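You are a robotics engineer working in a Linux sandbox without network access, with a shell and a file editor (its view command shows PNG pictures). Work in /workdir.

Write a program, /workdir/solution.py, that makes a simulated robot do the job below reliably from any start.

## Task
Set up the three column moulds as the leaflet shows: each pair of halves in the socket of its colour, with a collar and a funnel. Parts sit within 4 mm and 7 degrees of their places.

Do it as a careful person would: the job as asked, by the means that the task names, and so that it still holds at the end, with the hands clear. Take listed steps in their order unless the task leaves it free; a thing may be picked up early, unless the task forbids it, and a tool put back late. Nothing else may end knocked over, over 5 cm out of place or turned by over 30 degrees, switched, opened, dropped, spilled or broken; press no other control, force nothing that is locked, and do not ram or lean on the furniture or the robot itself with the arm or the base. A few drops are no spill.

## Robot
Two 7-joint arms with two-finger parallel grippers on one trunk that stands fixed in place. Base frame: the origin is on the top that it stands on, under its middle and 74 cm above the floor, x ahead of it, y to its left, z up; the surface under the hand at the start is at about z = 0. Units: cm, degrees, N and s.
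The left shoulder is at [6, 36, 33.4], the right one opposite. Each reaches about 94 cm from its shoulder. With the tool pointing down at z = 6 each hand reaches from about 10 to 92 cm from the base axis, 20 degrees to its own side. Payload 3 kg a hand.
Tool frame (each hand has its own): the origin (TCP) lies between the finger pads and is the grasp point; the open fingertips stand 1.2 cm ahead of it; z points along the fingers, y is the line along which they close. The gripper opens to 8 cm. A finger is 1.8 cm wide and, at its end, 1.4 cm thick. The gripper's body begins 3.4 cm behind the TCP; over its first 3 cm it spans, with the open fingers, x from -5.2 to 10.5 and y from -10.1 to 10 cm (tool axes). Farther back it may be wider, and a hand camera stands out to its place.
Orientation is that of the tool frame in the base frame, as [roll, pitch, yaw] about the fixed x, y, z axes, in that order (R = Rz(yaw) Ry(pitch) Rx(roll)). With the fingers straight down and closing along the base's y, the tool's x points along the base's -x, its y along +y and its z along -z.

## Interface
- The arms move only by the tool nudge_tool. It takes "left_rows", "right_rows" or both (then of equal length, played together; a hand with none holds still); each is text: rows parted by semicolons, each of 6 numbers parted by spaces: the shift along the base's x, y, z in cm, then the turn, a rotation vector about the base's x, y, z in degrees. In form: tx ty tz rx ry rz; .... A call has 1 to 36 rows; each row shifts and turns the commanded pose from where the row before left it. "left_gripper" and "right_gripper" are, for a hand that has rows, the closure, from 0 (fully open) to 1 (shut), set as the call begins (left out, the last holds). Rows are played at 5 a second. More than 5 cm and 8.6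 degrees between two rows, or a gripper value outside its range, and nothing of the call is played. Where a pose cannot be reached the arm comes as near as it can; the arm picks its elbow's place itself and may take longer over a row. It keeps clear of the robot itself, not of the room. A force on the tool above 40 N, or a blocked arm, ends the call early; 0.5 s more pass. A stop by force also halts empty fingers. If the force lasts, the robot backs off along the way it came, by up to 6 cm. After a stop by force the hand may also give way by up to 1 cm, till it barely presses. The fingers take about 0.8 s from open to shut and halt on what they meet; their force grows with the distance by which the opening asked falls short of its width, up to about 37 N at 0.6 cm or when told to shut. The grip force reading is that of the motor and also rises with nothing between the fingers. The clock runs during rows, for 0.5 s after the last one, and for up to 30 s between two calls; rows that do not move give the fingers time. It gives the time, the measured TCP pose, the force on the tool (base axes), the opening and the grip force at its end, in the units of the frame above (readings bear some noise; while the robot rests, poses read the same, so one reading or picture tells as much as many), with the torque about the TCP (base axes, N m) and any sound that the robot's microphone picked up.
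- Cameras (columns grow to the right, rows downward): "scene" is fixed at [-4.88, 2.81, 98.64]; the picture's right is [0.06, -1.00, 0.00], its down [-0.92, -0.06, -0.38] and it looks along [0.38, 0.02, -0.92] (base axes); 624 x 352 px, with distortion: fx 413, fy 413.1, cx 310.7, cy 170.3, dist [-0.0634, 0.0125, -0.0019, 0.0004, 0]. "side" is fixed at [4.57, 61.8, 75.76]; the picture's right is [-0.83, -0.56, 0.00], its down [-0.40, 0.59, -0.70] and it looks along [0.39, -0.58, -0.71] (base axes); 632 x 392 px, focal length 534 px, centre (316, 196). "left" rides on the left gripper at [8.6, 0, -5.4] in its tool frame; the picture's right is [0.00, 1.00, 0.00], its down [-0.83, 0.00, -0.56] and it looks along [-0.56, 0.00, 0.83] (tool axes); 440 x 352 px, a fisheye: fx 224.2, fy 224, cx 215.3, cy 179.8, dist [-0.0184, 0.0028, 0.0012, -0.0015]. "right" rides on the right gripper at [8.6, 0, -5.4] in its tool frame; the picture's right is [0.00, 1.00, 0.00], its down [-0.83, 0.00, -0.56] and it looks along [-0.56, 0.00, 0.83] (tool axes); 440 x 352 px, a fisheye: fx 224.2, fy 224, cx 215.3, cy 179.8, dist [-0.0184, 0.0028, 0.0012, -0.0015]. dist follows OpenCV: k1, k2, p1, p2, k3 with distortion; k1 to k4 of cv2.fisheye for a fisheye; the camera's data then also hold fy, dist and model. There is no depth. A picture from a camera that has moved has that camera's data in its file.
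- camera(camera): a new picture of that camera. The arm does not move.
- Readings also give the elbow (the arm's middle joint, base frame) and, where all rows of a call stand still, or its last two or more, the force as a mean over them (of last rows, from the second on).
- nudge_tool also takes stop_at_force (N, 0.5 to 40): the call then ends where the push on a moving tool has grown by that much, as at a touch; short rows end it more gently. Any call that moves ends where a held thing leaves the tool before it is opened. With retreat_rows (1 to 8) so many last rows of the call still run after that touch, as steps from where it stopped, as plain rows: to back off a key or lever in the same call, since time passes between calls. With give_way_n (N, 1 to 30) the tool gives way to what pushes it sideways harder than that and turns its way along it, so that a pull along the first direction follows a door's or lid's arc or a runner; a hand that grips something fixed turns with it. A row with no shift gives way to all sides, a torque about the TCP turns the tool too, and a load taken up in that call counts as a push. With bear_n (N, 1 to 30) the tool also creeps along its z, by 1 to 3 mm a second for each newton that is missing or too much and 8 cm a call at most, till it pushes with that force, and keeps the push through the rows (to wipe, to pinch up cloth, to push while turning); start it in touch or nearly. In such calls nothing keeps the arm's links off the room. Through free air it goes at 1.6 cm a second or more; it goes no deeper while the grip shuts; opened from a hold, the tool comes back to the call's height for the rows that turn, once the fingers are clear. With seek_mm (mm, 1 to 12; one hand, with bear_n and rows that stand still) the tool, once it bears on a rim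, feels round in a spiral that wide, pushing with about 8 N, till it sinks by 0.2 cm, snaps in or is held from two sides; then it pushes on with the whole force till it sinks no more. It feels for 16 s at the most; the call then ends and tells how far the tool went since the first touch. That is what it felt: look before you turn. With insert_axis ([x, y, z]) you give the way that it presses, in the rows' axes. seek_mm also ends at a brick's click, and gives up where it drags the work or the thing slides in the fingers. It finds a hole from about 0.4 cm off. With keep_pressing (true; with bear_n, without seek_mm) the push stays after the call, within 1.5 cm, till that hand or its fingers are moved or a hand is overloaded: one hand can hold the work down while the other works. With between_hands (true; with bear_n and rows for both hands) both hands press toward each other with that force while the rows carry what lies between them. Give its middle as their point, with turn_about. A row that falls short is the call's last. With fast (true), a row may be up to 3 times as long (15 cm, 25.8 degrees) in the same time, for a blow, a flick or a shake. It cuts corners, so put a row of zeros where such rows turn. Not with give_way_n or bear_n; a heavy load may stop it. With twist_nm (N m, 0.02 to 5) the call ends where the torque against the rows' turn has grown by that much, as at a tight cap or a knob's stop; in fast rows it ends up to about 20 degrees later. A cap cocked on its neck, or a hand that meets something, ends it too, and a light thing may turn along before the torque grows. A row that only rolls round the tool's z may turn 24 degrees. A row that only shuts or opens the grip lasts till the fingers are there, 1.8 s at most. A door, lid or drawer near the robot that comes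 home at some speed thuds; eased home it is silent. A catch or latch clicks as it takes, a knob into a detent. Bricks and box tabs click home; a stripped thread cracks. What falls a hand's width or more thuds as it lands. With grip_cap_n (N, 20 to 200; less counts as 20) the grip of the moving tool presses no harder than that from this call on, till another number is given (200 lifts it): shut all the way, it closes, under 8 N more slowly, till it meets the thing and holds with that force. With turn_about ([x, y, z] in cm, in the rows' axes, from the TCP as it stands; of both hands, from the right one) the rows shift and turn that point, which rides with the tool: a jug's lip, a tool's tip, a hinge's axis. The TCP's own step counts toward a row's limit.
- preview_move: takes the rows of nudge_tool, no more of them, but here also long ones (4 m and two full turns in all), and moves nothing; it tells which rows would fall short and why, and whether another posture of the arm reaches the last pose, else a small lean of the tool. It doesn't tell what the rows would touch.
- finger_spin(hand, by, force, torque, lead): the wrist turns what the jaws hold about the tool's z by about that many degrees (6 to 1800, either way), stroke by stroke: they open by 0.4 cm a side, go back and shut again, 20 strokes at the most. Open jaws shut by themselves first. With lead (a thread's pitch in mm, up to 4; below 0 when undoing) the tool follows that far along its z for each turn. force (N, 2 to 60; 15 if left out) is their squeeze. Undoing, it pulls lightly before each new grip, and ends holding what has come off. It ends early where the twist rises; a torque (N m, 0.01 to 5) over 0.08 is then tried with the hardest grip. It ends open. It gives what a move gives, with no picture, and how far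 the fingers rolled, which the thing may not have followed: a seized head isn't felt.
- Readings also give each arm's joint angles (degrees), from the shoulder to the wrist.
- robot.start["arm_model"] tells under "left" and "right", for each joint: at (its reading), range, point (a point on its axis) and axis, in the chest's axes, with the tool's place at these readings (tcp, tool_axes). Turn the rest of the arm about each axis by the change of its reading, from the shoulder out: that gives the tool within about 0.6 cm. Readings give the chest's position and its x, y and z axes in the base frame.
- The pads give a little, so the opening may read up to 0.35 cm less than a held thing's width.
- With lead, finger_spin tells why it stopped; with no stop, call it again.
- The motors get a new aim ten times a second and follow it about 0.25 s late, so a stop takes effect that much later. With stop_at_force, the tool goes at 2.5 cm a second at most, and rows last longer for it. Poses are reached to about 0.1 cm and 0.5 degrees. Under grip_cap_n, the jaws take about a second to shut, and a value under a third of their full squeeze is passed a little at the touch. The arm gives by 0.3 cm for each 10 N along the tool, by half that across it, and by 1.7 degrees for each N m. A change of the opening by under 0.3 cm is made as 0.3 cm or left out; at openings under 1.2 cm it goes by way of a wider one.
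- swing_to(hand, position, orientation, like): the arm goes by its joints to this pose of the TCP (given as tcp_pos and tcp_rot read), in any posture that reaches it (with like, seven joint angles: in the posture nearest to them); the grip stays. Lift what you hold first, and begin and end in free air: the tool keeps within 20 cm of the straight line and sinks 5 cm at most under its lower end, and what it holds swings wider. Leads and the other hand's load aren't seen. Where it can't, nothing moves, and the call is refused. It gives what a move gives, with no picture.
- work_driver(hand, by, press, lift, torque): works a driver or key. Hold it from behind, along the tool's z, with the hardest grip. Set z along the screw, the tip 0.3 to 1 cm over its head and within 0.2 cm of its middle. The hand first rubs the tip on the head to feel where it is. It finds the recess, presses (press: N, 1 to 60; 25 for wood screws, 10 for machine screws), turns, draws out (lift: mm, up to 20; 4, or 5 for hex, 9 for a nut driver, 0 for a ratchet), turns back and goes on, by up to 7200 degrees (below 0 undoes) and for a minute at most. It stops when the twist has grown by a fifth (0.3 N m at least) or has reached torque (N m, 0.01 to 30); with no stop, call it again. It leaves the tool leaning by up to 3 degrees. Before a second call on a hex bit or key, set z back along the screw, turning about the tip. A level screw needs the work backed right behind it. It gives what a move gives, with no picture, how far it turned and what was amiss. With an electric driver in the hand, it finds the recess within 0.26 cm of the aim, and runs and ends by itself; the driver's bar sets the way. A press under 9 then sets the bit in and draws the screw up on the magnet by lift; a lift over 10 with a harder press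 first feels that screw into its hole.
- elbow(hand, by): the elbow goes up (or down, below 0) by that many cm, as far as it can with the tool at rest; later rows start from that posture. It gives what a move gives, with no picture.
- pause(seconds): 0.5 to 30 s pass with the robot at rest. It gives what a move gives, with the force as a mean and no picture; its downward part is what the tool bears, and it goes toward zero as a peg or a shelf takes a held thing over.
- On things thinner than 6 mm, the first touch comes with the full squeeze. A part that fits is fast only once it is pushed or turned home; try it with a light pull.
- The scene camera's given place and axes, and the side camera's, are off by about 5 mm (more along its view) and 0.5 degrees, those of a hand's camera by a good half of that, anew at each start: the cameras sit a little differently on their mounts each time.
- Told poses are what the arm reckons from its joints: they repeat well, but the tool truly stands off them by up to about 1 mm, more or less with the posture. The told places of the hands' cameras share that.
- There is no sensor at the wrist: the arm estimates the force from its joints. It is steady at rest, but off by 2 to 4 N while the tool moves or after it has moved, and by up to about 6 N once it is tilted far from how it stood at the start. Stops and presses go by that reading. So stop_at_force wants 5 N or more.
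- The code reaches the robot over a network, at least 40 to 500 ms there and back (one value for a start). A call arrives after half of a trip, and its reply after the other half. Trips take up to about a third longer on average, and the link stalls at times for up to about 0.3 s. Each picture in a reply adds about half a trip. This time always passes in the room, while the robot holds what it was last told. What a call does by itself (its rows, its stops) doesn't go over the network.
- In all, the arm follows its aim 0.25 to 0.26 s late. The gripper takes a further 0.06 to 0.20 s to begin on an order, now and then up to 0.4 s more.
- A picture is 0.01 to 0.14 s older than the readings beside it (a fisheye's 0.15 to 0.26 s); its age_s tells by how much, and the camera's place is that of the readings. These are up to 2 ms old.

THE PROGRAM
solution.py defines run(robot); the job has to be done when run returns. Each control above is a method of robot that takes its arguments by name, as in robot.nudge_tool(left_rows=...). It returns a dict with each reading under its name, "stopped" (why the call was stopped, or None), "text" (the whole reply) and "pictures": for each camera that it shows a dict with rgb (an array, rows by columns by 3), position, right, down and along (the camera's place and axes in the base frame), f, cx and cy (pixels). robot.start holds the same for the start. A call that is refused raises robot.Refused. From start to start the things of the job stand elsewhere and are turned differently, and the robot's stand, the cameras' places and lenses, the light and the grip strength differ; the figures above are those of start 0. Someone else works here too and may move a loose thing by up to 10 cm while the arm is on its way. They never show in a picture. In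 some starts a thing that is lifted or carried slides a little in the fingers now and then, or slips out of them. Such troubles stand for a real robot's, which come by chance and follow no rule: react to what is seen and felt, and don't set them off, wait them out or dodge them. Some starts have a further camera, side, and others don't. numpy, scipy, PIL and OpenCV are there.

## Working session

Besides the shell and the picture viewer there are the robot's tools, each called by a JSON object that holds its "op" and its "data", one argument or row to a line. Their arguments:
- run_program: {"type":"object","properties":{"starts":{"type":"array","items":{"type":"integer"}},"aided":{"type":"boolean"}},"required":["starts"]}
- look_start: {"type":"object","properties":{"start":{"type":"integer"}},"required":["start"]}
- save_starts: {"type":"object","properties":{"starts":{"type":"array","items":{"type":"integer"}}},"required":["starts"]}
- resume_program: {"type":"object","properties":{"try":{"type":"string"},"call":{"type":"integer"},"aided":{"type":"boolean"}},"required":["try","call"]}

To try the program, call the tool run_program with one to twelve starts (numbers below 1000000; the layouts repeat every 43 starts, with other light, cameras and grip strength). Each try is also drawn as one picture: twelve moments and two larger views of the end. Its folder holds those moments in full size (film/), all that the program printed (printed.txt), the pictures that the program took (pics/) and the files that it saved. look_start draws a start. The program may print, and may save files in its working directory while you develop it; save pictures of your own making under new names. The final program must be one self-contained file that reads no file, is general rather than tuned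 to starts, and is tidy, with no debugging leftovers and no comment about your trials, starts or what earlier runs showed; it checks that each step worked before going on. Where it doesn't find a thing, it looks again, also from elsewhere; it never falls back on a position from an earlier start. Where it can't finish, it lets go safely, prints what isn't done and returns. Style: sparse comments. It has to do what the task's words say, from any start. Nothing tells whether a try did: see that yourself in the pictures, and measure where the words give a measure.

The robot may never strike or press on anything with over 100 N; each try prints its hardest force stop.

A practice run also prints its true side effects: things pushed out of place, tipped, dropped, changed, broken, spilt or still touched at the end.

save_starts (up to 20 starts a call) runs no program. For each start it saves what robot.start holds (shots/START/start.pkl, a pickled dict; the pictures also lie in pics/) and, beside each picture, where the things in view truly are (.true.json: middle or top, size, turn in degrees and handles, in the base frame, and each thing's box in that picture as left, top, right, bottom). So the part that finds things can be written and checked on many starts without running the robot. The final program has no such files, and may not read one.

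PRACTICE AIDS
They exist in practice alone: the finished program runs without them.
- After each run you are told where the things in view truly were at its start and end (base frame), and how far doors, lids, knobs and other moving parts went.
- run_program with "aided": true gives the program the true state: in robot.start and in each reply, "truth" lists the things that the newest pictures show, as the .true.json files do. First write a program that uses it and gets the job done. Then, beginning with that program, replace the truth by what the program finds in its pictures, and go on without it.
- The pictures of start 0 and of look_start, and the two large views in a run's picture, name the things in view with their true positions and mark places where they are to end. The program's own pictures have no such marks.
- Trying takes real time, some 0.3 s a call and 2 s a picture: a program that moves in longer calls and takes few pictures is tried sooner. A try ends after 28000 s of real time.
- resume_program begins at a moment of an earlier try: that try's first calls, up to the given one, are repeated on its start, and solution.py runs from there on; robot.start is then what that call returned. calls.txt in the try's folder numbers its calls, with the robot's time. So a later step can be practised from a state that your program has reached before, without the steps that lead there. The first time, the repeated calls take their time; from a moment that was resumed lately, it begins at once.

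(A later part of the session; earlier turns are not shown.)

```bash
cd /workdir && cat src/a_head.py src/b_arm.py src/c_things.py src/e_body.py
```

```text
"""Sets up three column moulds: the pairs of halves in their sockets, then the collars, then the funnels.

Lengths are in cm, angles in degrees, poses are 4 x 4 matrices in the base frame.
"""
import copy
import heapq
import itertools
from collections import Counter, namedtuple

import cv2
import numpy as np
from scipy.ndimage import uniform_filter
from scipy.spatial.transform import Rotation

HANDS = ("left", "right")
COLOURS = ("green", "yellow", "purple")


class Setback(Exception):
    """A step did not work out; it is worth looking again and retrying."""


class Unseen(Setback):
    """A thing that is needed has not been found."""


# ---------------------------------------------------------------- geometry

def pose(shift=(0, 0, 0), turn=(0, 0, 0)):
    shift, turn = np.broadcast_arrays(np.asarray(shift, float), np.asarray(turn, float))
    T = np.zeros(shift.shape[:-1] + (4, 4))
    R = Rotation.from_rotvec(np.radians(turn).reshape(-1, 3)).as_matrix()
    T[..., :3, :3], T[..., :3, 3], T[..., 3, 3] = R.reshape(shift.shape + (3,)), shift, 1
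    return T


def spin(axis, angle):
    return pose(turn=np.multiply.outer(angle, np.eye(3)["xyz".index(axis)]))


def raised(T, height):
    return pose((0, 0, height)) @ T


def apply(T, points):
    return points @ np.swapaxes(T[..., :3, :3], -1, -2) + T[..., None, :3, 3]


def unit(v):
    return v / (np.linalg.norm(v, axis=-1, keepdims=True) + 1e-12)


def difference(A, B):
    """The shift and the turn (base axes) that take A to B."""
    R = B[..., :3, :3] @ np.swapaxes(A[..., :3, :3], -1, -2)
    turn = Rotation.from_matrix(R.reshape(-1, 3, 3)).as_rotvec(degrees=True).reshape(R.shape[:-1])
    return B[..., :3, 3] - A[..., :3, 3], turn


def apart(A, B):
    shift, turn = difference(A, B)
    return np.linalg.norm(shift, axis=-1), np.linalg.norm(turn, axis=-1)


def displaced(T, shift, turn=(0, 0, 0)):
    """T shifted, and turned about its own origin, in base axes."""
    out = pose(turn=turn) @ T
    out[..., :3, 3] = T[..., :3, 3]
    return pose(shift) @ out


def line(A, B, step=3.0):
    shift, turn = difference(A, B)
    count = int(max(np.linalg.norm(shift), np.linalg.norm(turn) / 3) / step) + 1
    t = np.arange(1, count + 1)[:, None] / count
    return list(displaced(A, t * shift, t * turn))


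def lean_of(T):
    """Angle between the z axis of T and the vertical."""
    return np.degrees(np.arccos(np.clip(abs(T[..., 2, 2]), 0, 1)))


def levelled(T):
    up = T[:3, 2] * np.sign(T[2, 2])
    return displaced(T, (0, 0, 0), unit(np.cross(up, (0, 0, 1))) * lean_of(T))


def grid(*axes):
    return np.array(list(itertools.product(*(np.atleast_1d(axis) for axis in axes))), float)


def box(x, y, z, frame=np.eye(4)):
    """A box from its ranges, as (pose, half sizes)."""
    ranges = np.array([r if isinstance(r, tuple) else (-r, r) for r in (x, y, z)], float)
    return frame @ pose(ranges.mean(1)), np.ptp(ranges, axis=1) / 2


def placed(T, boxes):
    return [(T @ frame, half) for frame, half in boxes]


def stacked(boxes):
    return np.array([b[0] for b in boxes]), np.array([b[1] for b in boxes])


def box_gap(first, second):
    """Least separation between two sets of boxes; below zero where they overlap."""
    if not first or not second:
        return np.inf
    (A, a), (B, b) = stacked(first), stacked(second)
    local = np.abs(np.einsum("jkl,ijk->ijl", B[:, :3, :3], A[:, None, :3, 3] - B[:, :3, 3]))
    rough = (local - b).max(2) - np.linalg.norm(a, axis=1)[:, None]
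    i, j = np.nonzero(rough < 4)
    if not len(i):
        return rough.min()
    Ra, Rb = np.swapaxes(A[i, :3, :3], 1, 2), np.swapaxes(B[j, :3, :3], 1, 2)
    axes = np.concatenate([Ra, Rb, unit(np.cross(Ra[:, :, None], Rb[:, None]).reshape(-1, 9, 3))], 1)
    span = np.abs(np.einsum("nak,nk->na", axes, A[i, :3, 3] - B[j, :3, 3]))
    for R, half in ((Ra, a[i]), (Rb, b[j])):
        span -= (np.abs(axes @ np.swapaxes(R, 1, 2)) * half[:, None]).sum(2)
    span[np.linalg.norm(axes, axis=2) < 0.9] = -np.inf
    return span.max(1).min()


def point_gap(points, boxes):
    """Distance from each point to the nearest of the boxes."""
    out = np.full(points.shape[:-1], np.inf)
    for frame, half in boxes:
        d = np.abs((points - frame[:3, 3]) @ frame[:3, :3]) - half
        out = np.minimum(out, np.linalg.norm(np.maximum(d, 0), axis=-1))
    return out


def height_range(boxes):
    frames, half = stacked(boxes)
    reach = (np.abs(frames[:, 2, :3]) * half).sum(1)
    return (frames[:, 2, 3] - reach).min(), (frames[:, 2, 3] + reach).max()


# ---------------------------------------------------------------- the arms

DOWN = spin("y", 180)
JOINT_LOW = np.array([-164, -99, -164, 6, -164, -33, -209.0])
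JOINT_HIGH = np.array([164, 99, 164, 174, 164, 179, 119.0])
JOINT_SIGN = np.array([1, 1, 1, -1, 1, -1, 1.0])
JOINT_ZERO = np.array([0, 0, 0, 0, 0, 180, 0.0])
JOINT_WEIGHT = np.array([1, 1, 0.8, 0.8, 0.5, 0.5, 0.3])
LINKS = ((0, 33.4, 0), (0, 0, -90), (0, 31.6, 90), (8.25, 0, 90), (-8.25, 38.4, -90), (0, 0, 90), (8.8, 20.7, 90))
# The left arm is the mirror image of the right one.
ROOT = {"right": pose((6, -36, 0)), "left": pose((6, 36, 0)) @ np.diag([1, -1, 1, 1.0])}
FLANGE = {"right": np.diag([-1, -1, 1, 1.0]), "left": np.diag([-1, 1, 1, 1.0])}
PARK = np.array([18, -45, -72, 124, -42, 60, 0.0])
MAST = [box((-10, 5.2), 5.2, (0, 6)), box((-12, 7.3), 3, (6, 11.3)), box((-25, 2), 4, (60, 110)),
        box((-3, 1.6), 1.4, (0, 55), pose((0, 0, 10.5), (0, -13, 0)))]
FEET = [box((-10, 13.5), (y - 8, y + 8), (0, 30)) for y in (-36, 36)] + [box((-10, 9.5), 7, (0, 30))]
# The robot stays out of a round zone at the foot of each arm.
ZONE_RADIUS, ZONE_HEIGHT = 10.4, 15.1
FOOT_ZONES = [box(ZONE_RADIUS, 2.1, (0, ZONE_HEIGHT), pose((6, y, 0), (0, 0, yaw)))
              for y in (-36, 36) for yaw in np.r_[0:180:22.5]]

# Capsules round the links: (link, one end, other end, radius).
CAPSULES = (
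    (0, (0, 0, -30), (0, 0, -22), 7), (0, (0, 0, -18), (0, -2, -8), 5.7), (0, (0, -8.3, 0), (0, 6.8, 0), 6.2),
    (0, (0, -3, -9), (0, -6, -3), 5.7), (1, (0, -3, 6), (0, -9, 3), 5.7), (1, (0, -10, 2), (0, -21, 0), 5.7),
    (2, (0, 0, -9), (5, 4, -3), 5.7), (2, (8.25, -6, 0), (8.25, 6, 0), 5.8), (3, (-4, 4, 4), (-8.25, 10, 0), 5.7),
    (4, (0, 0, -27), (0, 1, -20), 5.7), (4, (0, 6, -18), (0, 9.5, -5), 3.6), (4, (0, 0, 0), (0, 8, 0), 5.2),
    (5, (4, 0, 0), (8.8, -2, 0), 4.7), (5, (8.8, 1, 0), (8.8, 4.5, 0), 4.7), (6, (0, 0, -15), (0, 0, -12), 4.5),
    (6, (0, -7.2, -6.4), (0, 7.2, -6.4), 3.4), (6, (0, -7.2, -9.5), (0, 7.2, -9.5), 3.4),
    (6, (5, 0, -9), (9.3, 0, -6.4), 2.6), (6, (0, -3.5, -0.6), (0, 3.5, -0.6), 1.9))
BALL_LINK, BALL_AT, BALL_RADIUS = map(np.array, zip(*[
    (index, np.r_[p, 1], radius) for index, a, b, radius in CAPSULES
    for p in np.linspace(a, b, int(1.3 * np.linalg.norm(np.subtract(a, b)) / radius) + 2)]))
FOREARM = (BALL_LINK == 4) & (BALL_AT[:, 2] < -15)
MAY_MEET = (np.outer(BALL_LINK == 0, BALL_LINK >= 4) | np.outer(BALL_LINK <= 2, BALL_LINK >= 5)
            | np.outer(FOREARM, BALL_LINK == 6))
LIMB = (BALL_LINK > 0) & (BALL_LINK < 6)
WRIST = (BALL_LINK >= 4) & (LIMB | (np.hypot(*BALL_AT.T[:2]) < 2.5) & (BALL_AT[:, 2] < -3))
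CAMERA_MOUNT = pose((8.6, 0, -5.4), (0, -34, 0))
HAND_SPINE = [box((-5.2, -1.5), 1.7, (-12, -4.6)), box((1.5, 8), 1.5, (-12, -6.6))]
HAND_BODY = HAND_SPINE + [box(3.2, 10.2, (-13, -3.4)), box(2.2, 2.3, (-2.6, 0), CAMERA_MOUNT)]
# The slimmer shape of the hand that the robot keeps out of the zones at its feet.
HAND_CORE = HAND_SPINE + [box(1.5, 9.6, (-13, -3.55)), box(1.1, 1.3, (-2.6, -0.2), CAMERA_MOUNT)]


def finger_boxes(opening):
    sides = spin("z", np.array([0, 180]))
    return [box(width, (opening / 2, opening / 2 + thick), z, side) for side in sides
            for width, thick, z in ((0.9, 1.4, (-0.6, 1.2)), (1.05, 2.1, (-2, -0.6)), (1.05, 2.7, (-3.4, -2)))]


def link(index, angle):
    a, d, twist = LINKS[index]
    ct, st, c, s = np.cos(np.radians(twist)), np.sin(np.radians(twist)), np.cos(angle), np.sin(angle)
    T = np.zeros(np.shape(angle) + (4, 4))
    T[..., 0, 0], T[..., 0, 1], T[..., 0, 3] = c, -s, a
    T[..., 1, 0], T[..., 1, 1], T[..., 1, 2], T[..., 1, 3] = s * ct, c * ct, -st, -d * st
    T[..., 2, 0], T[..., 2, 1], T[..., 2, 2], T[..., 2, 3] = s * st, c * st, ct, d * ct
    T[..., 3, 3] = 1
    return T


def link_frames(hand, q):
    """The frames of the seven links; the last is the tool's."""
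    angles = np.radians(q * JOINT_SIGN + JOINT_ZERO)
    frames = list(itertools.accumulate((link(i, angles[..., i]) for i in range(7)), np.matmul, initial=ROOT[hand]))
    return np.stack(frames[1:7] + [frames[7] @ FLANGE[hand]], -3)


def tool_at(hand, q):
    return link_frames(hand, q)[..., 6, :, :]


def balls(hand, q):
    return np.einsum("...nij,nj->...ni", link_frames(hand, q)[..., BALL_LINK, :3, :], BALL_AT)


def ball_gaps(A, B):
    A, B, radii = (x.astype(np.float32) for x in (A, B, BALL_RADIUS[:, None] + BALL_RADIUS))
    square = (A * A).sum(-1)[..., None] + (B * B).sum(-1)[..., None, :] - 2 * A @ np.swapaxes(B, -1, -2)
    return np.sqrt(np.abs(square)) - radii


def joint_margin(q):
    stretched = q[..., 3] - 32
    return np.minimum(np.minimum(q - JOINT_LOW, JOINT_HIGH - q).min(-1), stretched)


def postures(hand, T):
    """Postures that put the tool at T, solved in closed form for a range of angles of the last joint."""
    q7 = np.arange(JOINT_LOW[6] + 2, JOINT_HIGH[6], 2.0)
    wrist = np.linalg.inv(ROOT[hand]) @ T @ FLANGE[hand] @ np.linalg.inv(link(6, np.radians(q7)))
    shoulder = np.einsum("nji,nj->ni", wrist[:, :3, :3], (0, 0, LINKS[0][1]) - wrist[:, :3, 3])
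    offset, upper, fore = LINKS[3][0], LINKS[2][1], LINKS[4][1]
    a, b = np.hypot(upper, offset), np.hypot(fore, offset)
    found = []
    with np.errstate(invalid="ignore"):
        t4 = (np.arccos((a * a + b * b - (shoulder ** 2).sum(1)) / (2 * a * b))
              - np.pi - np.arctan2(offset, upper) - np.arctan2(offset, fore))
        upper_arm = np.einsum("nji,j->ni", link(3, t4)[:, :3, :3], (-offset, 0, -upper))
        across, along = (upper_arm[:, :2] + (offset, -fore)).T
        for branch in (1, -1):
            t6 = np.arctan2(*shoulder.T[:2]) + branch * np.arccos(along / np.hypot(*shoulder.T[:2]))
            s = np.einsum("nij,nj->ni", link(5, t6)[:, :3, :3], shoulder) * np.sign(across)[:, None]
            t5 = np.arctan2(-s[:, 1], s[:, 0])
            R = wrist[:, :3, :3] @ np.swapaxes((link(3, t4) @ link(4, t5) @ link(5, t6))[:, :3, :3], 1, 2)
            for k in (1, -1):
                t = np.c_[np.arctan2(k * R[:, 1, 2], k * R[:, 0, 2]), k * np.arccos(R[:, 2, 2]),
                          np.arctan2(k * R[:, 2, 1], -k * R[:, 2, 0]), t4, t5, t6]
                found.append(np.c_[((np.degrees(t) - JOINT_ZERO[:6]) * JOINT_SIGN[:6] + 180) % 360 - 180, q7])
        q = np.vstack(found)
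        return q[joint_margin(q) > 0]


def follow(hand, q, T):
    """Brings the postures q to the nearby pose T with the least joint motion."""
    mirror = np.linalg.det(ROOT[hand])
    for _ in range(3):
        frames = link_frames(hand, q)
        axes = frames[:, :, :3, 2] * JOINT_SIGN[:, None] * mirror
        arms = frames[:, 6:, :3, 3] - frames[:, :, :3, 3]
        Jt = np.concatenate([np.cross(axes, arms), 30 * axes], 2)
        shift, turn = difference(frames[:, 6], T)
        error = np.c_[shift, 30 * np.radians(turn)][..., None]
        q = q + np.degrees(Jt @ np.linalg.solve(np.swapaxes(Jt, 1, 2) @ Jt + 0.3 * np.eye(6), error))[..., 0]
    return q, apart(tool_at(hand, q), T)[0] < 0.1


def travel(q0, q1):
    return np.linalg.norm((q1 - q0) * JOINT_WEIGHT, axis=-1)


class Space:
    """What one arm has to keep clear of: itself, the other arm, the tall things, and all that lies below floor."""

    def __init__(self, hand, other_joints, tall, floor):
        self.hand, self.tall, self.floor = hand, tall, floor
        self.other = balls(HANDS[hand == "left"], other_joints)

    def robot_gap(self, B):
        own = ball_gaps(B, B)[:, MAY_MEET].min(1)
        mast = (point_gap(B, MAST) - BALL_RADIUS + ~LIMB).min(1)
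        x, y, z = np.moveaxis(B[:, WRIST], -1, 0)
        zone = np.hypot((np.hypot(x - 6, abs(y) - 36) - ZONE_RADIUS).clip(0), (z - ZONE_HEIGHT).clip(0))
        other = ball_gaps(B, self.other).min((1, 2)) - 1.5
        return np.min([own, mast, (zone - BALL_RADIUS[WRIST]).min(1) + 1.2, other], 0)

    def room_gap(self, points, radii):
        return (np.minimum(point_gap(points, self.tall), points[..., 2] - self.floor) - radii).min(1)

    def strain(self, q):
        """How awkward the postures are while the hand works low; infinite where they are ruled out."""
        B = balls(self.hand, q)
        margin, robot, room = joint_margin(q), self.robot_gap(B), self.room_gap(B[:, LIMB], BALL_RADIUS[LIMB])
        cost = (np.maximum(12 - margin, 0) ** 2 / 15 + np.maximum(6 - robot, 0) ** 2 / 2
                + np.maximum(6 - room, 0) ** 2 / 3 + np.maximum(abs(q[:, 1]) - 60, 0) / 8
                + (abs(q[:, 2]) + abs(q[:, 4])) / 90)
        return np.where((margin > 1.5) & (robot > 1.2) & (room > 1) & (abs(q[:, 0]) < 115), cost, np.inf)

    def entry(self, path, near):
        """(cost, posture at path[0]) for running along the path, coming from the posture near."""
        q = postures(self.hand, path[-1])
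        if not len(q):
            return np.inf, None
        cost = self.strain(q)
        order = np.argsort(cost + travel(near, q) / 100)
        order = order[np.isfinite(cost[order])]
        order = np.r_[order[:10], order[10::max(len(order) // 20, 1)]]
        q, cost = q[order], cost[order]
        for T in [T for a, b in itertools.pairwise(path[::-1]) for T in line(a, b)]:
            if len(q):
                q, reached = follow(self.hand, q, T)
                cost = np.maximum(cost, np.where(reached, self.strain(q), np.inf))
                q, cost = q[np.isfinite(cost)], cost[np.isfinite(cost)]
        if not len(q):
            return np.inf, None
        cost = cost + travel(near, q) / 100
        return cost.min(), q[cost.argmin()]

    def gaps(self, q, load):
        B, T = balls(self.hand, q), tool_at(self.hand, q)
        robot, room = self.robot_gap(B), self.room_gap(B[:, BALL_LINK > 0], BALL_RADIUS[BALL_LINK > 0])
        if len(load):
            points = apply(T, load)
            room = np.minimum(room, self.room_gap(points, 0))
            for body, radii in ((B[:, BALL_LINK < 5], BALL_RADIUS[BALL_LINK < 5]), (self.other[None], BALL_RADIUS)):
                spacing = np.linalg.norm(points[:, :, None] - body[:, None], axis=-1) - radii
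                robot = np.minimum(robot, spacing.min((1, 2)))
            robot = np.minimum(robot, point_gap(points, MAST).min(1))
        return np.c_[robot, room, joint_margin(q), (T[:, 2, 2] < -0.3) * 9.0]

    def route(self, start, goal, load, rng):
        """Postures to pass, in straight joint moves, from start to goal; load: carried points in tool axes."""
        wanted = np.array([4, 2.5, 2, 1.0])
        ends = np.array([start, goal])
        end_gaps = np.minimum(self.gaps(ends, load) - 0.3, wanted)

        def allowed(q):
            eased = end_gaps[:, None] + (travel(ends[:, None], q)[..., None] - 4).clip(0) / 8
            return (self.gaps(q, load) >= np.minimum(eased.min(0), wanted)).all(1)

        def free(a, b):
            q = np.linspace(a, b, int(travel(a, b) / 2) + 2)
            return allowed(q[::5]).all() and allowed(q).all()

        if free(start, goal):
            return [goal]
        lifted = []
        for q, away in itertools.product(ends, ((0, 0, 3), (2, 0, 2), (-1, 0, 3))):
            T = tool_at(self.hand, q)
            for step in range(1, 7):
                q = follow(self.hand, q[None], displaced(T, np.multiply(away, step)))[0][0]
                lifted.append(q)
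        between = start + rng.random((600, 1)) * (goal - start)
        vias = np.vstack([lifted, between + rng.normal(size=(600, 7)) * rng.uniform(5, 45, (600, 1))])
        vias = vias[allowed(vias)]
        from_start, to_goal = [], []
        for via in vias[np.argsort(travel(start, vias) + travel(goal, vias))][:150]:
            out, back = free(start, via), free(via, goal)
            if out and back:
                return [via, goal]
            for a, b in [(via, b) for b in to_goal[-6:] if out] + [(a, via) for a in from_start[-6:] if back]:
                if free(a, b):
                    return [a, b, goal]
            from_start += [via] * bool(out)
            to_goal += [via] * bool(back)
        return None


# ---------------------------------------------------------------- the things

SOCKET_X = dict(zip(COLOURS, (-8.5, 0, 8.5)))
SOCKET_FLOOR, STAND_TOP = 1.2, 3.4
SEAT_HEIGHT = {"half": SOCKET_FLOOR + 5.5, "collar": SOCKET_FLOOR + 10, "funnel": SOCKET_FLOOR + 12}
LEAFLET_FACE = pose((0, -9.65, 0), (-28, 0, 0))


def disc(radius, z):
    return [box(radius, 0.42 * radius, z, spin("z", a)) for a in (0, 45, 90, 135)]


# A part's origin is its middle, a fixture's lies on the table. A half's groove faces its -y.
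SOLIDS = {
    "half": [box(2.2, 0.9, (-5.5, 3.7)), box(2, (-0.9, 0.7), (3.7, 5.5))],
    "collar": [box(2.55, (1.7, 2.15), 0.8, spin("z", a)) for a in (0, 180)]
              + [box((2.1, 2.55), 2.15, 0.8, spin("z", a)) for a in (0, 180)],
    "funnel": disc(2.35, (0.5, 2.25)) + disc(1.75, (-0.7, 0.5)) + [box(0.65, 0.65, (-2.25, -0.7))],
    "stand": [box(13, 5, (0, STAND_TOP))],
    "rack": [box(7.5, 8.5, (0, 2.8))],
    "tray": [box(7.5, 10, (0, 1.6))],
    "leaflet": [box(21, (0, 10), (0, 30), LEAFLET_FACE)],
}
EXTENT = {"half": (2.2, 0.9, 5.5), "collar": (2.55, 2.15, 0.8), "funnel": (2.35, 2.35, 2.25)}
TABLE = box(200, 200, (-10, 0))
CORNERS = np.array(list(itertools.product((-1, 1), repeat=3)))


class Thing:
    def __init__(self, kind, colour, T, seat=None):
        self.kind, self.colour, self.T, self.seat, self.score = kind, colour, T, seat, 0

    def __str__(self):
        return f"{self.colour} half" if self.kind == "half" else self.kind

    def solids(self):
        return placed(self.T, SOLIDS[self.kind])


def solids_of(things):
    return [solid for thing in things for solid in thing.solids()]


def seats(kind, colour, stand):
    """The poses in which a part of this kind is in place on the column of this colour."""
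    middle = stand.T @ pose((SOCKET_X[colour], 0, SEAT_HEIGHT[kind]))
    if kind == "half":
        return list(middle @ spin("z", np.array([0, 180])) @ pose((0, 0.9, 0)))
    if kind == "collar":
        return [middle @ spin("z", a) @ spin("x", b) for a in (0, 180) for b in (0, 180)]
    return list(middle @ spin("z", np.arange(0, 360, 30)))


# ---------------------------------------------------------------- grasps

# tool: its pose in the part's frame; fits: whether the part can be seated from this grasp;
# shove: the shift by which shut fingers push a part that they cannot get round.
Grasp = namedtuple("Grasp", "cost tool width opening fits shove", defaults=[None])
LEANS = (0, 10, -10, 20, -20, 30, -30, 40, -40, 50, -50)


def pinch(point, closing, lean):
    """Both tool poses that close along the level direction closing and lean about it."""
    return pose(point) @ spin("z", closing - 90) @ spin("y", lean) @ DOWN @ spin("z", np.array([0, 180]))


def tip_depth(lean):
    return 1.2 * np.cos(np.radians(lean)) + 0.9 * abs(np.sin(np.radians(lean)))


def half_grasps():
    for lean in LEANS:
        for y in (0.2, 0.55, 0.9):
            for cost, z, width in ((0, 3.2, 4.4), (1.5, 4.05 + tip_depth(lean), 4.0)):
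                for tool in pinch((0, y, z), 0, lean):
                    yield Grasp(cost + y * 2 + abs(lean) / 12, tool, width, width + 1, True)
        for x in (1.5, -1.5):
            for cost, y, z, width in ((5, 0, 3.2, 1.8), (6.5, -0.1, 4.05 + tip_depth(lean), 1.6)):
                for tool in pinch((x, y, z), 90, lean):
                    yield Grasp(cost + abs(lean) / 12, tool, width, width + 1.1, True)
    for lean in (45, 60, 90, -45, -60, -90):
        for y, z in itertools.product((0.5, 0.8, -0.5, -0.8), (2.6, 0)):
            for tool in pinch((0, y, z), 0, lean):
                yield Grasp(6, tool, 4.4, 5.4, z > 0)
    for lean, side, z in itertools.product((45, 60, 90), (1, -1), (2.5, 0)):
        for tool in pinch((1.7 * side, 0, z), 90, lean * side):
            yield Grasp(8, tool, 1.8, 3, False)


def collar_grasps():
    for lean, flip in itertools.product(LEANS, spin("x", np.array([0, 180]))):
        z = tip_depth(lean) - 0.6
        for closing, width in ((90, 4.3), (0, 5.1)):
            for cost, along, up in ((0, 0, 0), (1.5, 0, 0.5), (3, 1.1, 0), (3, -1.1, 0), (4, 1.1, 0.5), (4, -1.1, 0.5)):
                for tool in pinch((along * (closing == 90), along * (closing == 0), z + up), closing, lean):
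                    yield Grasp(cost + abs(lean) / 8, flip @ tool, width, width + 0.9, True)
        for closing, wall in ((0, 2.325), (90, 1.925), (180, 2.325), (270, 1.925)):
            for tool in spin("z", closing) @ pinch((wall, 0, z), 0, lean):
                yield Grasp(5 + abs(lean) / 8, flip @ tool, 0.45, 1.4, False)


def funnel_grasps():
    for closing, lean in itertools.product(range(0, 180, 30), LEANS + (60, -60, 90, -90, 120, -120, 150, -150)):
        for tool in pinch((0, 0, 1.7), closing, lean):
            yield Grasp(abs(lean) / 12, tool, 4.65, 5.7, abs(lean) <= 60)
    for closing, lean in itertools.product(range(0, 180, 30), LEANS[3:]):
        shallow = spin("z", closing - 90)[:3, 0] * np.sign(lean) * 0.55
        for tool in pinch(shallow + (0, 0, 1.7), closing, lean):
            yield Grasp(4 + abs(lean) / 12, tool, 4.65, 5.7, True)


GRASPS = {"half": list(half_grasps()), "collar": list(collar_grasps()), "funnel": list(funnel_grasps())}

# ---------------------------------------------------------------- moving

class Body:
    """The robot's controls, in terms of poses and postures."""

    def __init__(self, robot):
        self.robot, self.state = robot, robot.start
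        self.rng = np.random.default_rng(0)

    def tool(self, hand):
        T = pose(self.state[hand + "_tcp_pos"])
        T[:3, :3] = Rotation.from_euler("xyz", self.state[hand + "_tcp_rot"], degrees=True).as_matrix()
        return T

    def joints(self, hand):
        return np.array(self.state[hand + "_joint angles"], float)

    def opening(self, hand):
        return self.state[hand + "_finger_gap"]

    def rows(self, hand, targets, step):
        path = [self.tool(hand)]
        for target in targets:
            path += line(path[-1], target, step)
        return [" ".join(f"{v:.4f}" for v in np.r_[difference(a, b)]) for a, b in itertools.pairwise(path)]

    def play(self, hand, rows, **options):
        """Plays the rows; tells why they were cut short, or None."""
        for first in range(0, len(rows), 36):
            self.state = self.robot.nudge_tool(**{hand + "_rows": ";".join(rows[first:first + 36])}, **options)
            if self.state["stopped"]:
                return self.state["stopped"]
        return None

    def arrived(self, hand, target, within=0.6):
        distance, angle = apart(self.tool(hand), target)
        return distance < within and angle < 3

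    def move(self, hand, *targets, step=2.5):
        stopped = self.play(hand, self.rows(hand, targets, step))
        if stopped or not self.arrived(hand, targets[-1]):
            raise Setback(f"the {hand} hand did not get there: {stopped or 'it fell short'}")

    def feel(self, hand, *targets, step=0.15, force=6):
        """Moves slowly, till a touch; tells whether there was one."""
        return bool(self.play(hand, self.rows(hand, targets, step), stop_at_force=force))

    def grip(self, hand, opening, **options):
        self.play(hand, ["0 0 0 0 0 0"] * 3, **{hand + "_gripper": float(np.clip(1 - opening / 8, 0, 1))}, **options)

    def picture(self, hand):
        self.state = self.robot.pause(seconds=0.5)
        return self.robot.camera(camera=hand)["pictures"][hand]

    def hop(self, hand, q):
        T = tool_at(hand, q)
        angles = Rotation.from_matrix(T[:3, :3]).as_euler("xyz", degrees=True)
        try:
            self.state = self.robot.swing_to(hand=hand, position=T[:3, 3].tolist(), orientation=angles.tolist(),
                                             like=q.tolist())
        except self.robot.Refused:
            self.move(hand, *tool_at(hand, np.linspace(self.joints(hand), q, 9)[1:]))
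        if self.state["stopped"]:
            raise Setback(f"the {hand} arm was stopped: {self.state['stopped']}")

    def swing(self, hand, goal, space, load=(), retries=3):
        """Goes to the posture goal by short joint moves; plans anew if the arm takes another posture on the way."""
        routes = (space.route(self.joints(hand), goal, load, self.rng) for _ in range(3))
        route = next((route for route in routes if route), None)
        if route is None:
            raise Setback(f"no clear way for the {hand} arm")
        hops = [q for a, b in itertools.pairwise([self.joints(hand)] + route)
                for q in np.linspace(a, b, int(np.abs((b - a) * JOINT_WEIGHT).max() / 45) + 2)[1:]]
        for q in hops[:-1]:
            self.hop(hand, q)
            if retries and np.abs(balls(hand, q) - balls(hand, self.joints(hand))).max() > 8:
                return self.swing(hand, goal, space, load, retries - 1)
        self.hop(hand, goal)
```

```bash
cd /workdir && cat src/l_job.py
```

```text
# ---------------------------------------------------------------- the job

MIDDLE, FAR_SIDE = (32, 0), {"left": (30, -28), "right": (30, 30)}
# How far a part travels from the rim of its seat till it is home.
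DEPTH = {"half": 2.2, "collar": 1.8, "funnel": 1.25}
# How far a part may shift and turn in the fingers, in a grasp that is fit for seating it and in one that is not.
IN_HAND = {True: (0.5, 0.06, 0.5, 0.6, 8, 0.6), False: (0.5, 0.2, 0.5, 8, 8, 8)}
# Where a seat is felt for: across the fingers' closing line, where a part can slide and swing, and along it.
PROBE_OFFSETS = ((0, 0), (0, 0), (0.15, 0), (-0.15, 0), (0, 0.12), (0, -0.12), (0.32, 0), (-0.32, 0))
GRIP_FORCE = {"half": 200, "collar": 200, "funnel": 22}
ROUNDS_PER_STEP, ROUNDS_PER_SEARCH = 50, 8


def other_hand(hand):
    return HANDS[hand == "left"]


class Job:
    def __init__(self, robot):
        self.body, self.world, self.eyes = Body(robot), World(), {}
        self.hand, self.retreat = "left", None
        self.load = self.taken = self.origin = None
        self.shunned, self.doubted, self.mishaps, self.early_moves = [], [], 0, 0

    # ---- getting about

    def swing(self, hand, q):
        self.hand, self.retreat = hand, None
        for arm, goal in ((other_hand(hand), PARK), (hand, q)):
            if travel(self.body.joints(arm), goal) > (0.5 if arm == hand else 10):
                space = Space(arm, self.body.joints(other_hand(arm)), self.world.tall(), self.world.top())
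                carried = self.load and self.load.hand == arm
                self.body.swing(arm, goal, space, self.load_corners() if carried else ())

    def load_corners(self):
        return apply(np.linalg.inv(self.load.grasp.tool), CORNERS * EXTENT[self.load.part.kind])

    def go_over(self, pick, T):
        """Brings the hand above the pose from which it takes or sets down a part at T."""
        way = way_down(self.world, pick, T)
        q = self.world.work_space(pick.hand).entry(way, self.body.joints(pick.hand))[1]
        self.shunned.append((pick.hand, way[-1]))
        if q is None:
            raise Setback(f"the {pick.part} is out of reach")
        self.swing(pick.hand, q)
        self.retreat = way[0]

    def rise(self):
        if self.retreat is not None:
            retreat, self.retreat = self.retreat, None
            tool = self.body.tool(self.hand)
            height = max(retreat[2, 3] - tool[2, 3], 0)
            self.body.move(self.hand, raised(tool, height))

    # ---- looking

    def look(self):
        picture, tool = self.body.picture(self.hand), self.body.tool(self.hand)
        eye = self.eyes.setdefault(self.hand, Eye(picture, tool))
        if self.load:
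            self.load.part.T = tool @ np.linalg.inv(self.load.grasp.tool)
        return View(picture, eye, tool, self.body.opening(self.hand))

    def scan(self, hand, point, height, yaws=None):
        """Views of a place from several sides; after each mishap, from other sides."""
        space, todo, views = Space(hand, PARK, self.world.tall(), self.world.top()), [], []
        height = max(height, self.world.top() + 5 + 10 * bool(self.load))
        for yaw in yaws or np.array([60, 180, 300]) + 50 * self.mishaps:
            for turn in (0, 20, -20, 40, -40):
                T = pose((*point, height), (0, 0, yaw + turn)) @ DOWN @ pose((3, 0, 0))
                cost, q = space.entry([T], self.body.joints(hand))
                if cost < 12 and space.gaps(q[None], ())[0, 1] > 2:
                    todo.append(T)
                    break
        while todo:
            choices = [space.entry([T], self.body.joints(hand))[1] for T in todo]
            nearest = int(np.argmin(travel(self.body.joints(hand), np.array(choices))))
            del todo[nearest]
            self.swing(hand, choices[nearest])
            if not self.load and self.body.opening(hand) < 7.5:
                self.body.grip(hand, 8)
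            views.append(self.look())
            if self.load:
                self.check_grip()
                views[-1].cover(self.load.part)
        return views

    def first_look(self):
        """Finds the stand, calibrates each hand's camera on it, and then finds all else."""
        world, everything = self.world, []
        for hand in HANDS:
            tool = self.body.tool(hand)
            if hand not in self.eyes:
                self.body.play(hand, self.body.rows(hand, [raised(tool, max(42 - tool[2, 3], 0))], 2.5))
        world.things = []
        for hand in HANDS:
            views = self.scan(hand, MIDDLE, 32)
            for point in (FAR_SIDE[hand], (20, 14), (20, -14), FAR_SIDE[other_hand(hand)]):
                views += self.scan(hand, point, 32)
                world.find_fixtures(views, ("stand", "leaflet"))
                if world.one("stand") and world.one("leaflet"):
                    break
            else:
                raise Unseen("the stand or the leaflet is not to be seen")
            stand = world.one("stand")
            yaw = np.degrees(np.arctan2(stand.T[1, 0], stand.T[0, 0]))
            close = self.scan(hand, stand.T[:2, 3], 17, (yaw + 90, yaw - 90))
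            chosen = close + best_views(views, stand.T[:3, 3], 4)
            if calibrate(self.eyes[hand], stand, chosen, world.things, self.body.rng) < 0.6:
                raise Setback("the stand is not where it was seen")
            everything += views + close
        world.overview = everything
        world.update(everything)
        self.survey(None, everything)

    def stations(self, point):
        if point is not None:
            yield (np.clip(point[0], 20, 40), np.clip(point[1], -42, 42)), 30
        for place in (MIDDLE, *FAR_SIDE.values(), (20, 18), (20, -18), (38, 40), (38, -40)):
            for hint in self.world.hints[:2]:
                yield hint, 20
            yield place, 32

    def survey(self, point, views=()):
        """Looks over the place, if one is given, and then elsewhere till every thing is accounted for."""
        views, visited = list(views), []
        for place, height in self.stations(point):
            if views and not self.world.missing():
                return
            if all(np.linalg.norm(np.r_[place, height] - done) > 4 for done in visited):
                visited.append(np.r_[place, height])
                fresh = self.scan(self.hand, place, height)
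                if len(fresh) < 2 and not self.load:
                    fresh += self.scan(other_hand(self.hand), place, height)
                views += fresh
                if fresh:
                    self.world.update(views)

    def check_surroundings(self, view):
        gone = [thing for thing in self.world.displaced_things(view) if thing not in self.doubted]
        self.doubted += gone
        if gone:
            raise Setback(f"the {gone[0]} is not where it was")

    # ---- picking up

    def holds(self, pick):
        return abs(self.body.opening(pick.hand) - pick.grasp.width) < min(0.75, 0.6 * pick.grasp.width)

    def check_grip(self):
        if not self.holds(self.load):
            raise Setback(f"the {self.load.part} has left the fingers")

    def pick_up(self, pick):
        hand, part, grasp = pick
        planned, views = part.T, []
        self.go_over(pick, planned)
        self.body.grip(hand, grasp.opening)
        for near in (False, True):
            if near:
                low = clear_of(part, part.T, part.T @ grasp.tool)
                self.body.move(hand, raised(low, self.retreat[2, 3] - low[2, 3]), low)
            views.append(self.look())
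            self.check_surroundings(views[-1])
            if not self.world.follow(part, views) or presence(part, views[-1:], self.world.things) < 0.45:
                self.world.things.remove(part)
                raise Setback(f"the {part} is not where it was")
            tight = np.isinf(clearance_cost(part, part.T, grasp, self.world.solids(part)))
            if part.seat or tight or np.dot(apart(planned, part.T), (1, 0.1)) > 3:
                return self.rise()
        tool = part.T @ grasp.tool
        self.body.move(hand, clear_of(part, part.T, tool))
        self.body.feel(hand, tool, step=0.4, force=8)
        if not self.body.arrived(hand, tool, 0.35):
            raise Setback(f"the fingers did not get round the {part}")
        if grasp.shove is not None:
            return self.shove(pick)
        self.body.grip(hand, 0, grip_cap_n=GRIP_FORCE[part.kind])
        if not self.holds(pick):
            self.body.grip(hand, grasp.opening)
            self.world.things.remove(part)
            raise Setback(f"the fingers did not shut on the {part}")
        self.shunned.pop()
        self.world.things.remove(part)
        self.load = self.taken = pick
        self.origin, self.world.held, self.mishaps = part.T, part, 0
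        self.body.move(hand, raised(self.body.tool(hand), 2.5), step=1)
        self.rise()

    def shove(self, pick):
        hand, part, grasp = pick
        start = self.body.tool(hand)
        self.body.feel(hand, displaced(start, grasp.shove + 0.5 * unit(grasp.shove)), step=0.3)
        part.T = displaced(part.T, difference(start, self.body.tool(hand))[0] - 0.5 * unit(grasp.shove))
        tool = displaced(self.body.tool(hand), -0.5 * unit(grasp.shove))
        self.body.move(hand, tool, clear_of(part, part.T, tool), step=1)
        self.recover()

    # ---- putting down

    def look_at_load(self, close=False):
        """A view, from which the held part's pose in the fingers is measured anew. Close views show less of it."""
        view = self.look()
        self.check_grip()
        (_, part, grasp), things = self.load, self.world.things
        part.score = agreement(part, [view], things)[0]
        holds = [grasp.tool] if grasp.fits or part.kind == "funnel" else [grasp.tool, squared(grasp.tool)]
        for swings, least in (((0, 9, -9), 0.3), ((0, 20, -20, 35, -35, 50, -50, 70, -70), 0.45)):
            slides = [raised(view.tool, -down) @ spin("y", swung) @ np.linalg.inv(hold)
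                      for hold in holds for down in (0, 0.4, 0.8, 1.3, 2, -0.4) for swung in swings]
            trial = copy.copy(part)
            best_fit(trial, slides, [view], things, (8, 6, 4, 3, 2, 1.5), IN_HAND[grasp.fits], view.tool[:3, :3])
            if trial.score > max(least, part.score + (0.06 if close else -0.05)):
                part.T, part.score = trial.T, trial.score
            if part.score > 0.45:
                break
        if part.score < 0.3 and not close:
            raise Setback(f"the {part} cannot be made out in the fingers")
        self.load = self.load._replace(grasp=grasp._replace(tool=np.linalg.solve(part.T, view.tool)))
        view.cover(part)
        return view

    def aim(self, goal, views):
        """The poses in which the held part enters its seat and ends in it, by the latest views."""
        world, part, stand = self.world, self.load.part, self.world.one("stand")
        halves = world.seated("half", goal.seat)
        if not world.follow(stand, views) or not all(world.track(half, views) for half in halves):
            raise Setback(f"the {goal.seat} socket is not as it was")
        T = min(seats(part.kind, goal.seat, stand), key=lambda T: np.dot(apart(T, goal.T), (1, 0.1)))
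        if part.kind != "half":
            necks = [apply(half.T, np.array([[0, -0.9, 4.6]]))[0] for half in halves]
            twist = np.mean([np.arcsin(np.cross(stand.T[:3, 0], h.T[:3, 0])[2] * np.sign(stand.T[:3, 0] @ h.T[:3, 0]))
                             for h in halves])
            T = displaced(T, (np.mean(necks, 0) - T[:3, 3]) * (1, 1, 0), (0, 0, np.degrees(twist)))
            return T, T
        entry = T @ pose((0, 0.08, 0))
        if not halves:
            return entry, entry
        x, y, _ = np.linalg.solve(T, halves[0].T)[:3, 3]
        return entry, T @ pose((np.clip(x, -0.15, 0.15), np.clip(y + 1.78, -0.2, 0.08), 0))

    def seat_load(self, goal):
        hand, part, _ = self.load
        depth, closing = DEPTH[part.kind], self.body.tool(hand)[:3, 1]
        views = [self.look_at_load()]
        self.check_surroundings(views[0])
        entry, _ = self.aim(goal, views)
        beside = pose(entry[:3, 1] * 0.5 * bool(part.kind == "half" and self.world.seated("half", goal.seat)))
        low = beside @ raised(entry, depth + 2.5) @ self.load.grasp.tool
        self.body.move(hand, raised(low, max(self.body.tool(hand)[2, 3] - low[2, 3], 0)), step=1.5)
        self.body.feel(hand, low, step=0.5, force=10)
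        for offset in pose(PROBE_OFFSETS @ np.array([np.cross(closing, (0, 0, 1)), closing])):
            for height in (depth + 0.6, None):
                views = views[:1] + [self.look_at_load(close=True)]
                entry, end = (offset @ T @ self.load.grasp.tool for T in self.aim(goal, views))
                if height:
                    self.body.feel(hand, raised(entry, height), step=0.4, force=8)
            self.body.feel(hand, raised(entry, depth + 0.4), raised(entry, 0.9), raised(end, 0.5), raised(end, -0.6))
            self.check_grip()
            if self.body.tool(hand)[2, 3] < end[2, 3] + 0.35:
                return
            self.body.move(hand, raised(entry, depth + 1.2), step=0.6)
        self.mishaps += 2
        raise Setback(f"the {part} does not go into its place")

    def lower_load(self, goal):
        self.check_surroundings(self.look_at_load())
        tool = goal.T @ self.load.grasp.tool
        self.body.move(self.hand, raised(tool, self.body.tool(self.hand)[2, 3] - tool[2, 3]), raised(tool, 2))
        self.body.feel(self.hand, raised(tool, -0.8))
        self.check_grip()
        if self.body.tool(self.hand)[2, 3] > tool[2, 3] + 0.8:
            raise Setback(f"there is something under the {self.load.part}")

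    def release(self):
        hand, part, grasp = self.load
        part.T = self.body.tool(hand) @ np.linalg.inv(grasp.tool)
        self.body.grip(hand, grasp.opening)
        self.world.things.append(part)
        self.load, self.world.held, self.mishaps = None, None, 0
        self.body.move(hand, clear_of(part, part.T, self.body.tool(hand)), step=1)

    def put_down(self, goal):
        part = self.load.part
        self.go_over(self.load, goal.T)
        (self.seat_load if goal.seat else self.lower_load)(goal)
        if goal.seat:
            self.shunned.pop()
        self.release()
        part.seat = goal.seat
        views = [self.look()]
        self.rise()
        views.append(self.look())
        if goal.seat:
            self.world.follow(self.world.one("stand"), views)
        if not self.world.follow(part, views) or part.seat != goal.seat:
            raise Setback(f"the {part} did not stay where it was put")

    def set_down_by_feel(self):
        self.retreat = self.body.tool(self.hand)
        self.body.feel(self.hand, raised(self.retreat, -self.retreat[2, 3]), step=0.4)
        self.release()

    def put_back(self):
        self.load = self.taken
        self.go_over(self.load, self.origin)
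        self.set_down_by_feel()
        self.recover()

    # ---- deciding

    def in_the_way(self, colour):
        column = box(2.5, 2.1, (SOCKET_FLOOR, 18), self.world.one("stand").T @ pose((SOCKET_X[colour], 0, 0)))
        return [part for part in self.world.loose() if box_gap(part.solids(), [column]) < -0.1]

    def choose_pick(self, kind, colour):
        world, planner = self.world, Planner(self.world, self.body, self.shunned)
        parts = [part for part in world.loose() if (kind, colour) in world.steps_for(part)]
        if not parts or not world.one("stand"):
            raise Unseen(f"no {kind} is to be seen for the {colour} column")
        # What the finished columns would put out of reach is moved away while there is room.
        for part in world.loose():
            if part not in parts and self.early_moves < 8 and apart(part.T, world.one("stand").T)[0] < 28:
                if planner.at_turn(part, -1).hemmed_in(part, part.T) and (plan := planner.pick_to_move(part)):
                    self.early_moves += 1
                    return plan[1]
        blocking = self.in_the_way(colour)
        # After three failed tries in a row, the part is first moved to a handier place.
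        if len(blocking) < 2 and all(part in parts for part in blocking) and self.mishaps % 4 < 3:
            # Of two halves the more awkward goes first, while an empty socket leaves the fingers more room.
            choices = [[part] for part in blocking or parts] if kind == "half" else [blocking or parts]
            plans = [plan for choice in choices if (plan := planner.pick_for(choice, planner.seat_goals(kind, colour)))]
            if plans:
                return max(plans, key=lambda plan: plan[0])[1]
        distance = {other: min(apart(other.T, part.T)[0] for part in blocking or parts) for other in world.loose()}
        for part in sorted(distance, key=distance.get):
            if distance[part] < 14 and (plan := planner.pick_to_move(part)):
                return plan[1]
        for part in blocking or parts:
            if plan := planner.pick_to_shove(part):
                return plan[1]
        raise Setback(f"there is no way to take a {kind} for the {colour} column")

    def choose_goal(self, step):
        """The held part's seat if it can go there, or else a place on the table."""
        part, planner = self.load.part, Planner(self.world, self.body, self.shunned)
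        best = None
        if self.mishaps < 3 and step in self.world.steps_for(part):
            if self.world.one("stand") and not self.in_the_way(step[1]):
                best = planner.goal_for(self.load, planner.seat_goals(*step))
        best = best or planner.goal_for(self.load, planner.rest_goals(part, self.origin))
        if not best:
            raise Setback(f"there is nowhere to put the {part}")
        return best[1]

    def recover(self):
        point = self.body.tool(self.hand)[:2, 3]
        if self.load and not self.holds(self.load):
            self.load.part.T = self.origin
            self.world.things.append(self.load.part)
            self.load = self.world.held = None
        self.rise()
        if self.world.overview:
            self.survey(point)

    def inspect(self):
        stand = self.world.one("stand")
        self.world.update(self.scan(self.hand, stand.T[:2, 3], 24))

    def work(self):
        rounds, troubled, inspected = Counter(), False, False
        while self.world.undone() or not inspected:
            step = (self.world.undone() + [None])[0]
            rounds[step] += 1
            if rounds[step] > ROUNDS_PER_STEP:
                return
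            try:
                if troubled:
                    self.recover()
                elif not self.world.overview:
                    self.first_look()
                elif self.load and self.mishaps > 5:
                    self.put_back()
                elif self.load:
                    self.look_at_load()
                    self.put_down(self.choose_goal(step))
                elif step:
                    self.pick_up(self.choose_pick(*step))
                else:
                    self.inspect()
                troubled, inspected = False, not (step or troubled)
            except Setback as setback:
                print(f"Setback: {setback}")
                troubled, self.mishaps = True, self.mishaps + 1
                rounds[step] += ROUNDS_PER_SEARCH * isinstance(setback, Unseen)

    def let_go(self):
        """Sets down what is still held: on a free place if that works, else on what lies under it."""
        try:
            self.rise()
            if self.load and self.holds(self.load):
                self.put_down(self.choose_goal(None))
        except Setback as setback:
            print(f"Setback: {setback}")
            if self.load and self.holds(self.load):
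                self.set_down_by_feel()

    def finish(self):
        try:
            self.let_go()
            self.rise()
            self.swing(self.hand, PARK)
        except Setback as setback:
            print(f"Setback: {setback}")
        for kind, colour in self.world.undone():
            print(f"Not done: the {colour} column's {'halves' if kind == 'half' else kind}")
        if not self.world.undone():
            print("All three moulds are set up.")


def run(robot):
    job = Job(robot)
    try:
        job.work()
    finally:
        job.finish()
```

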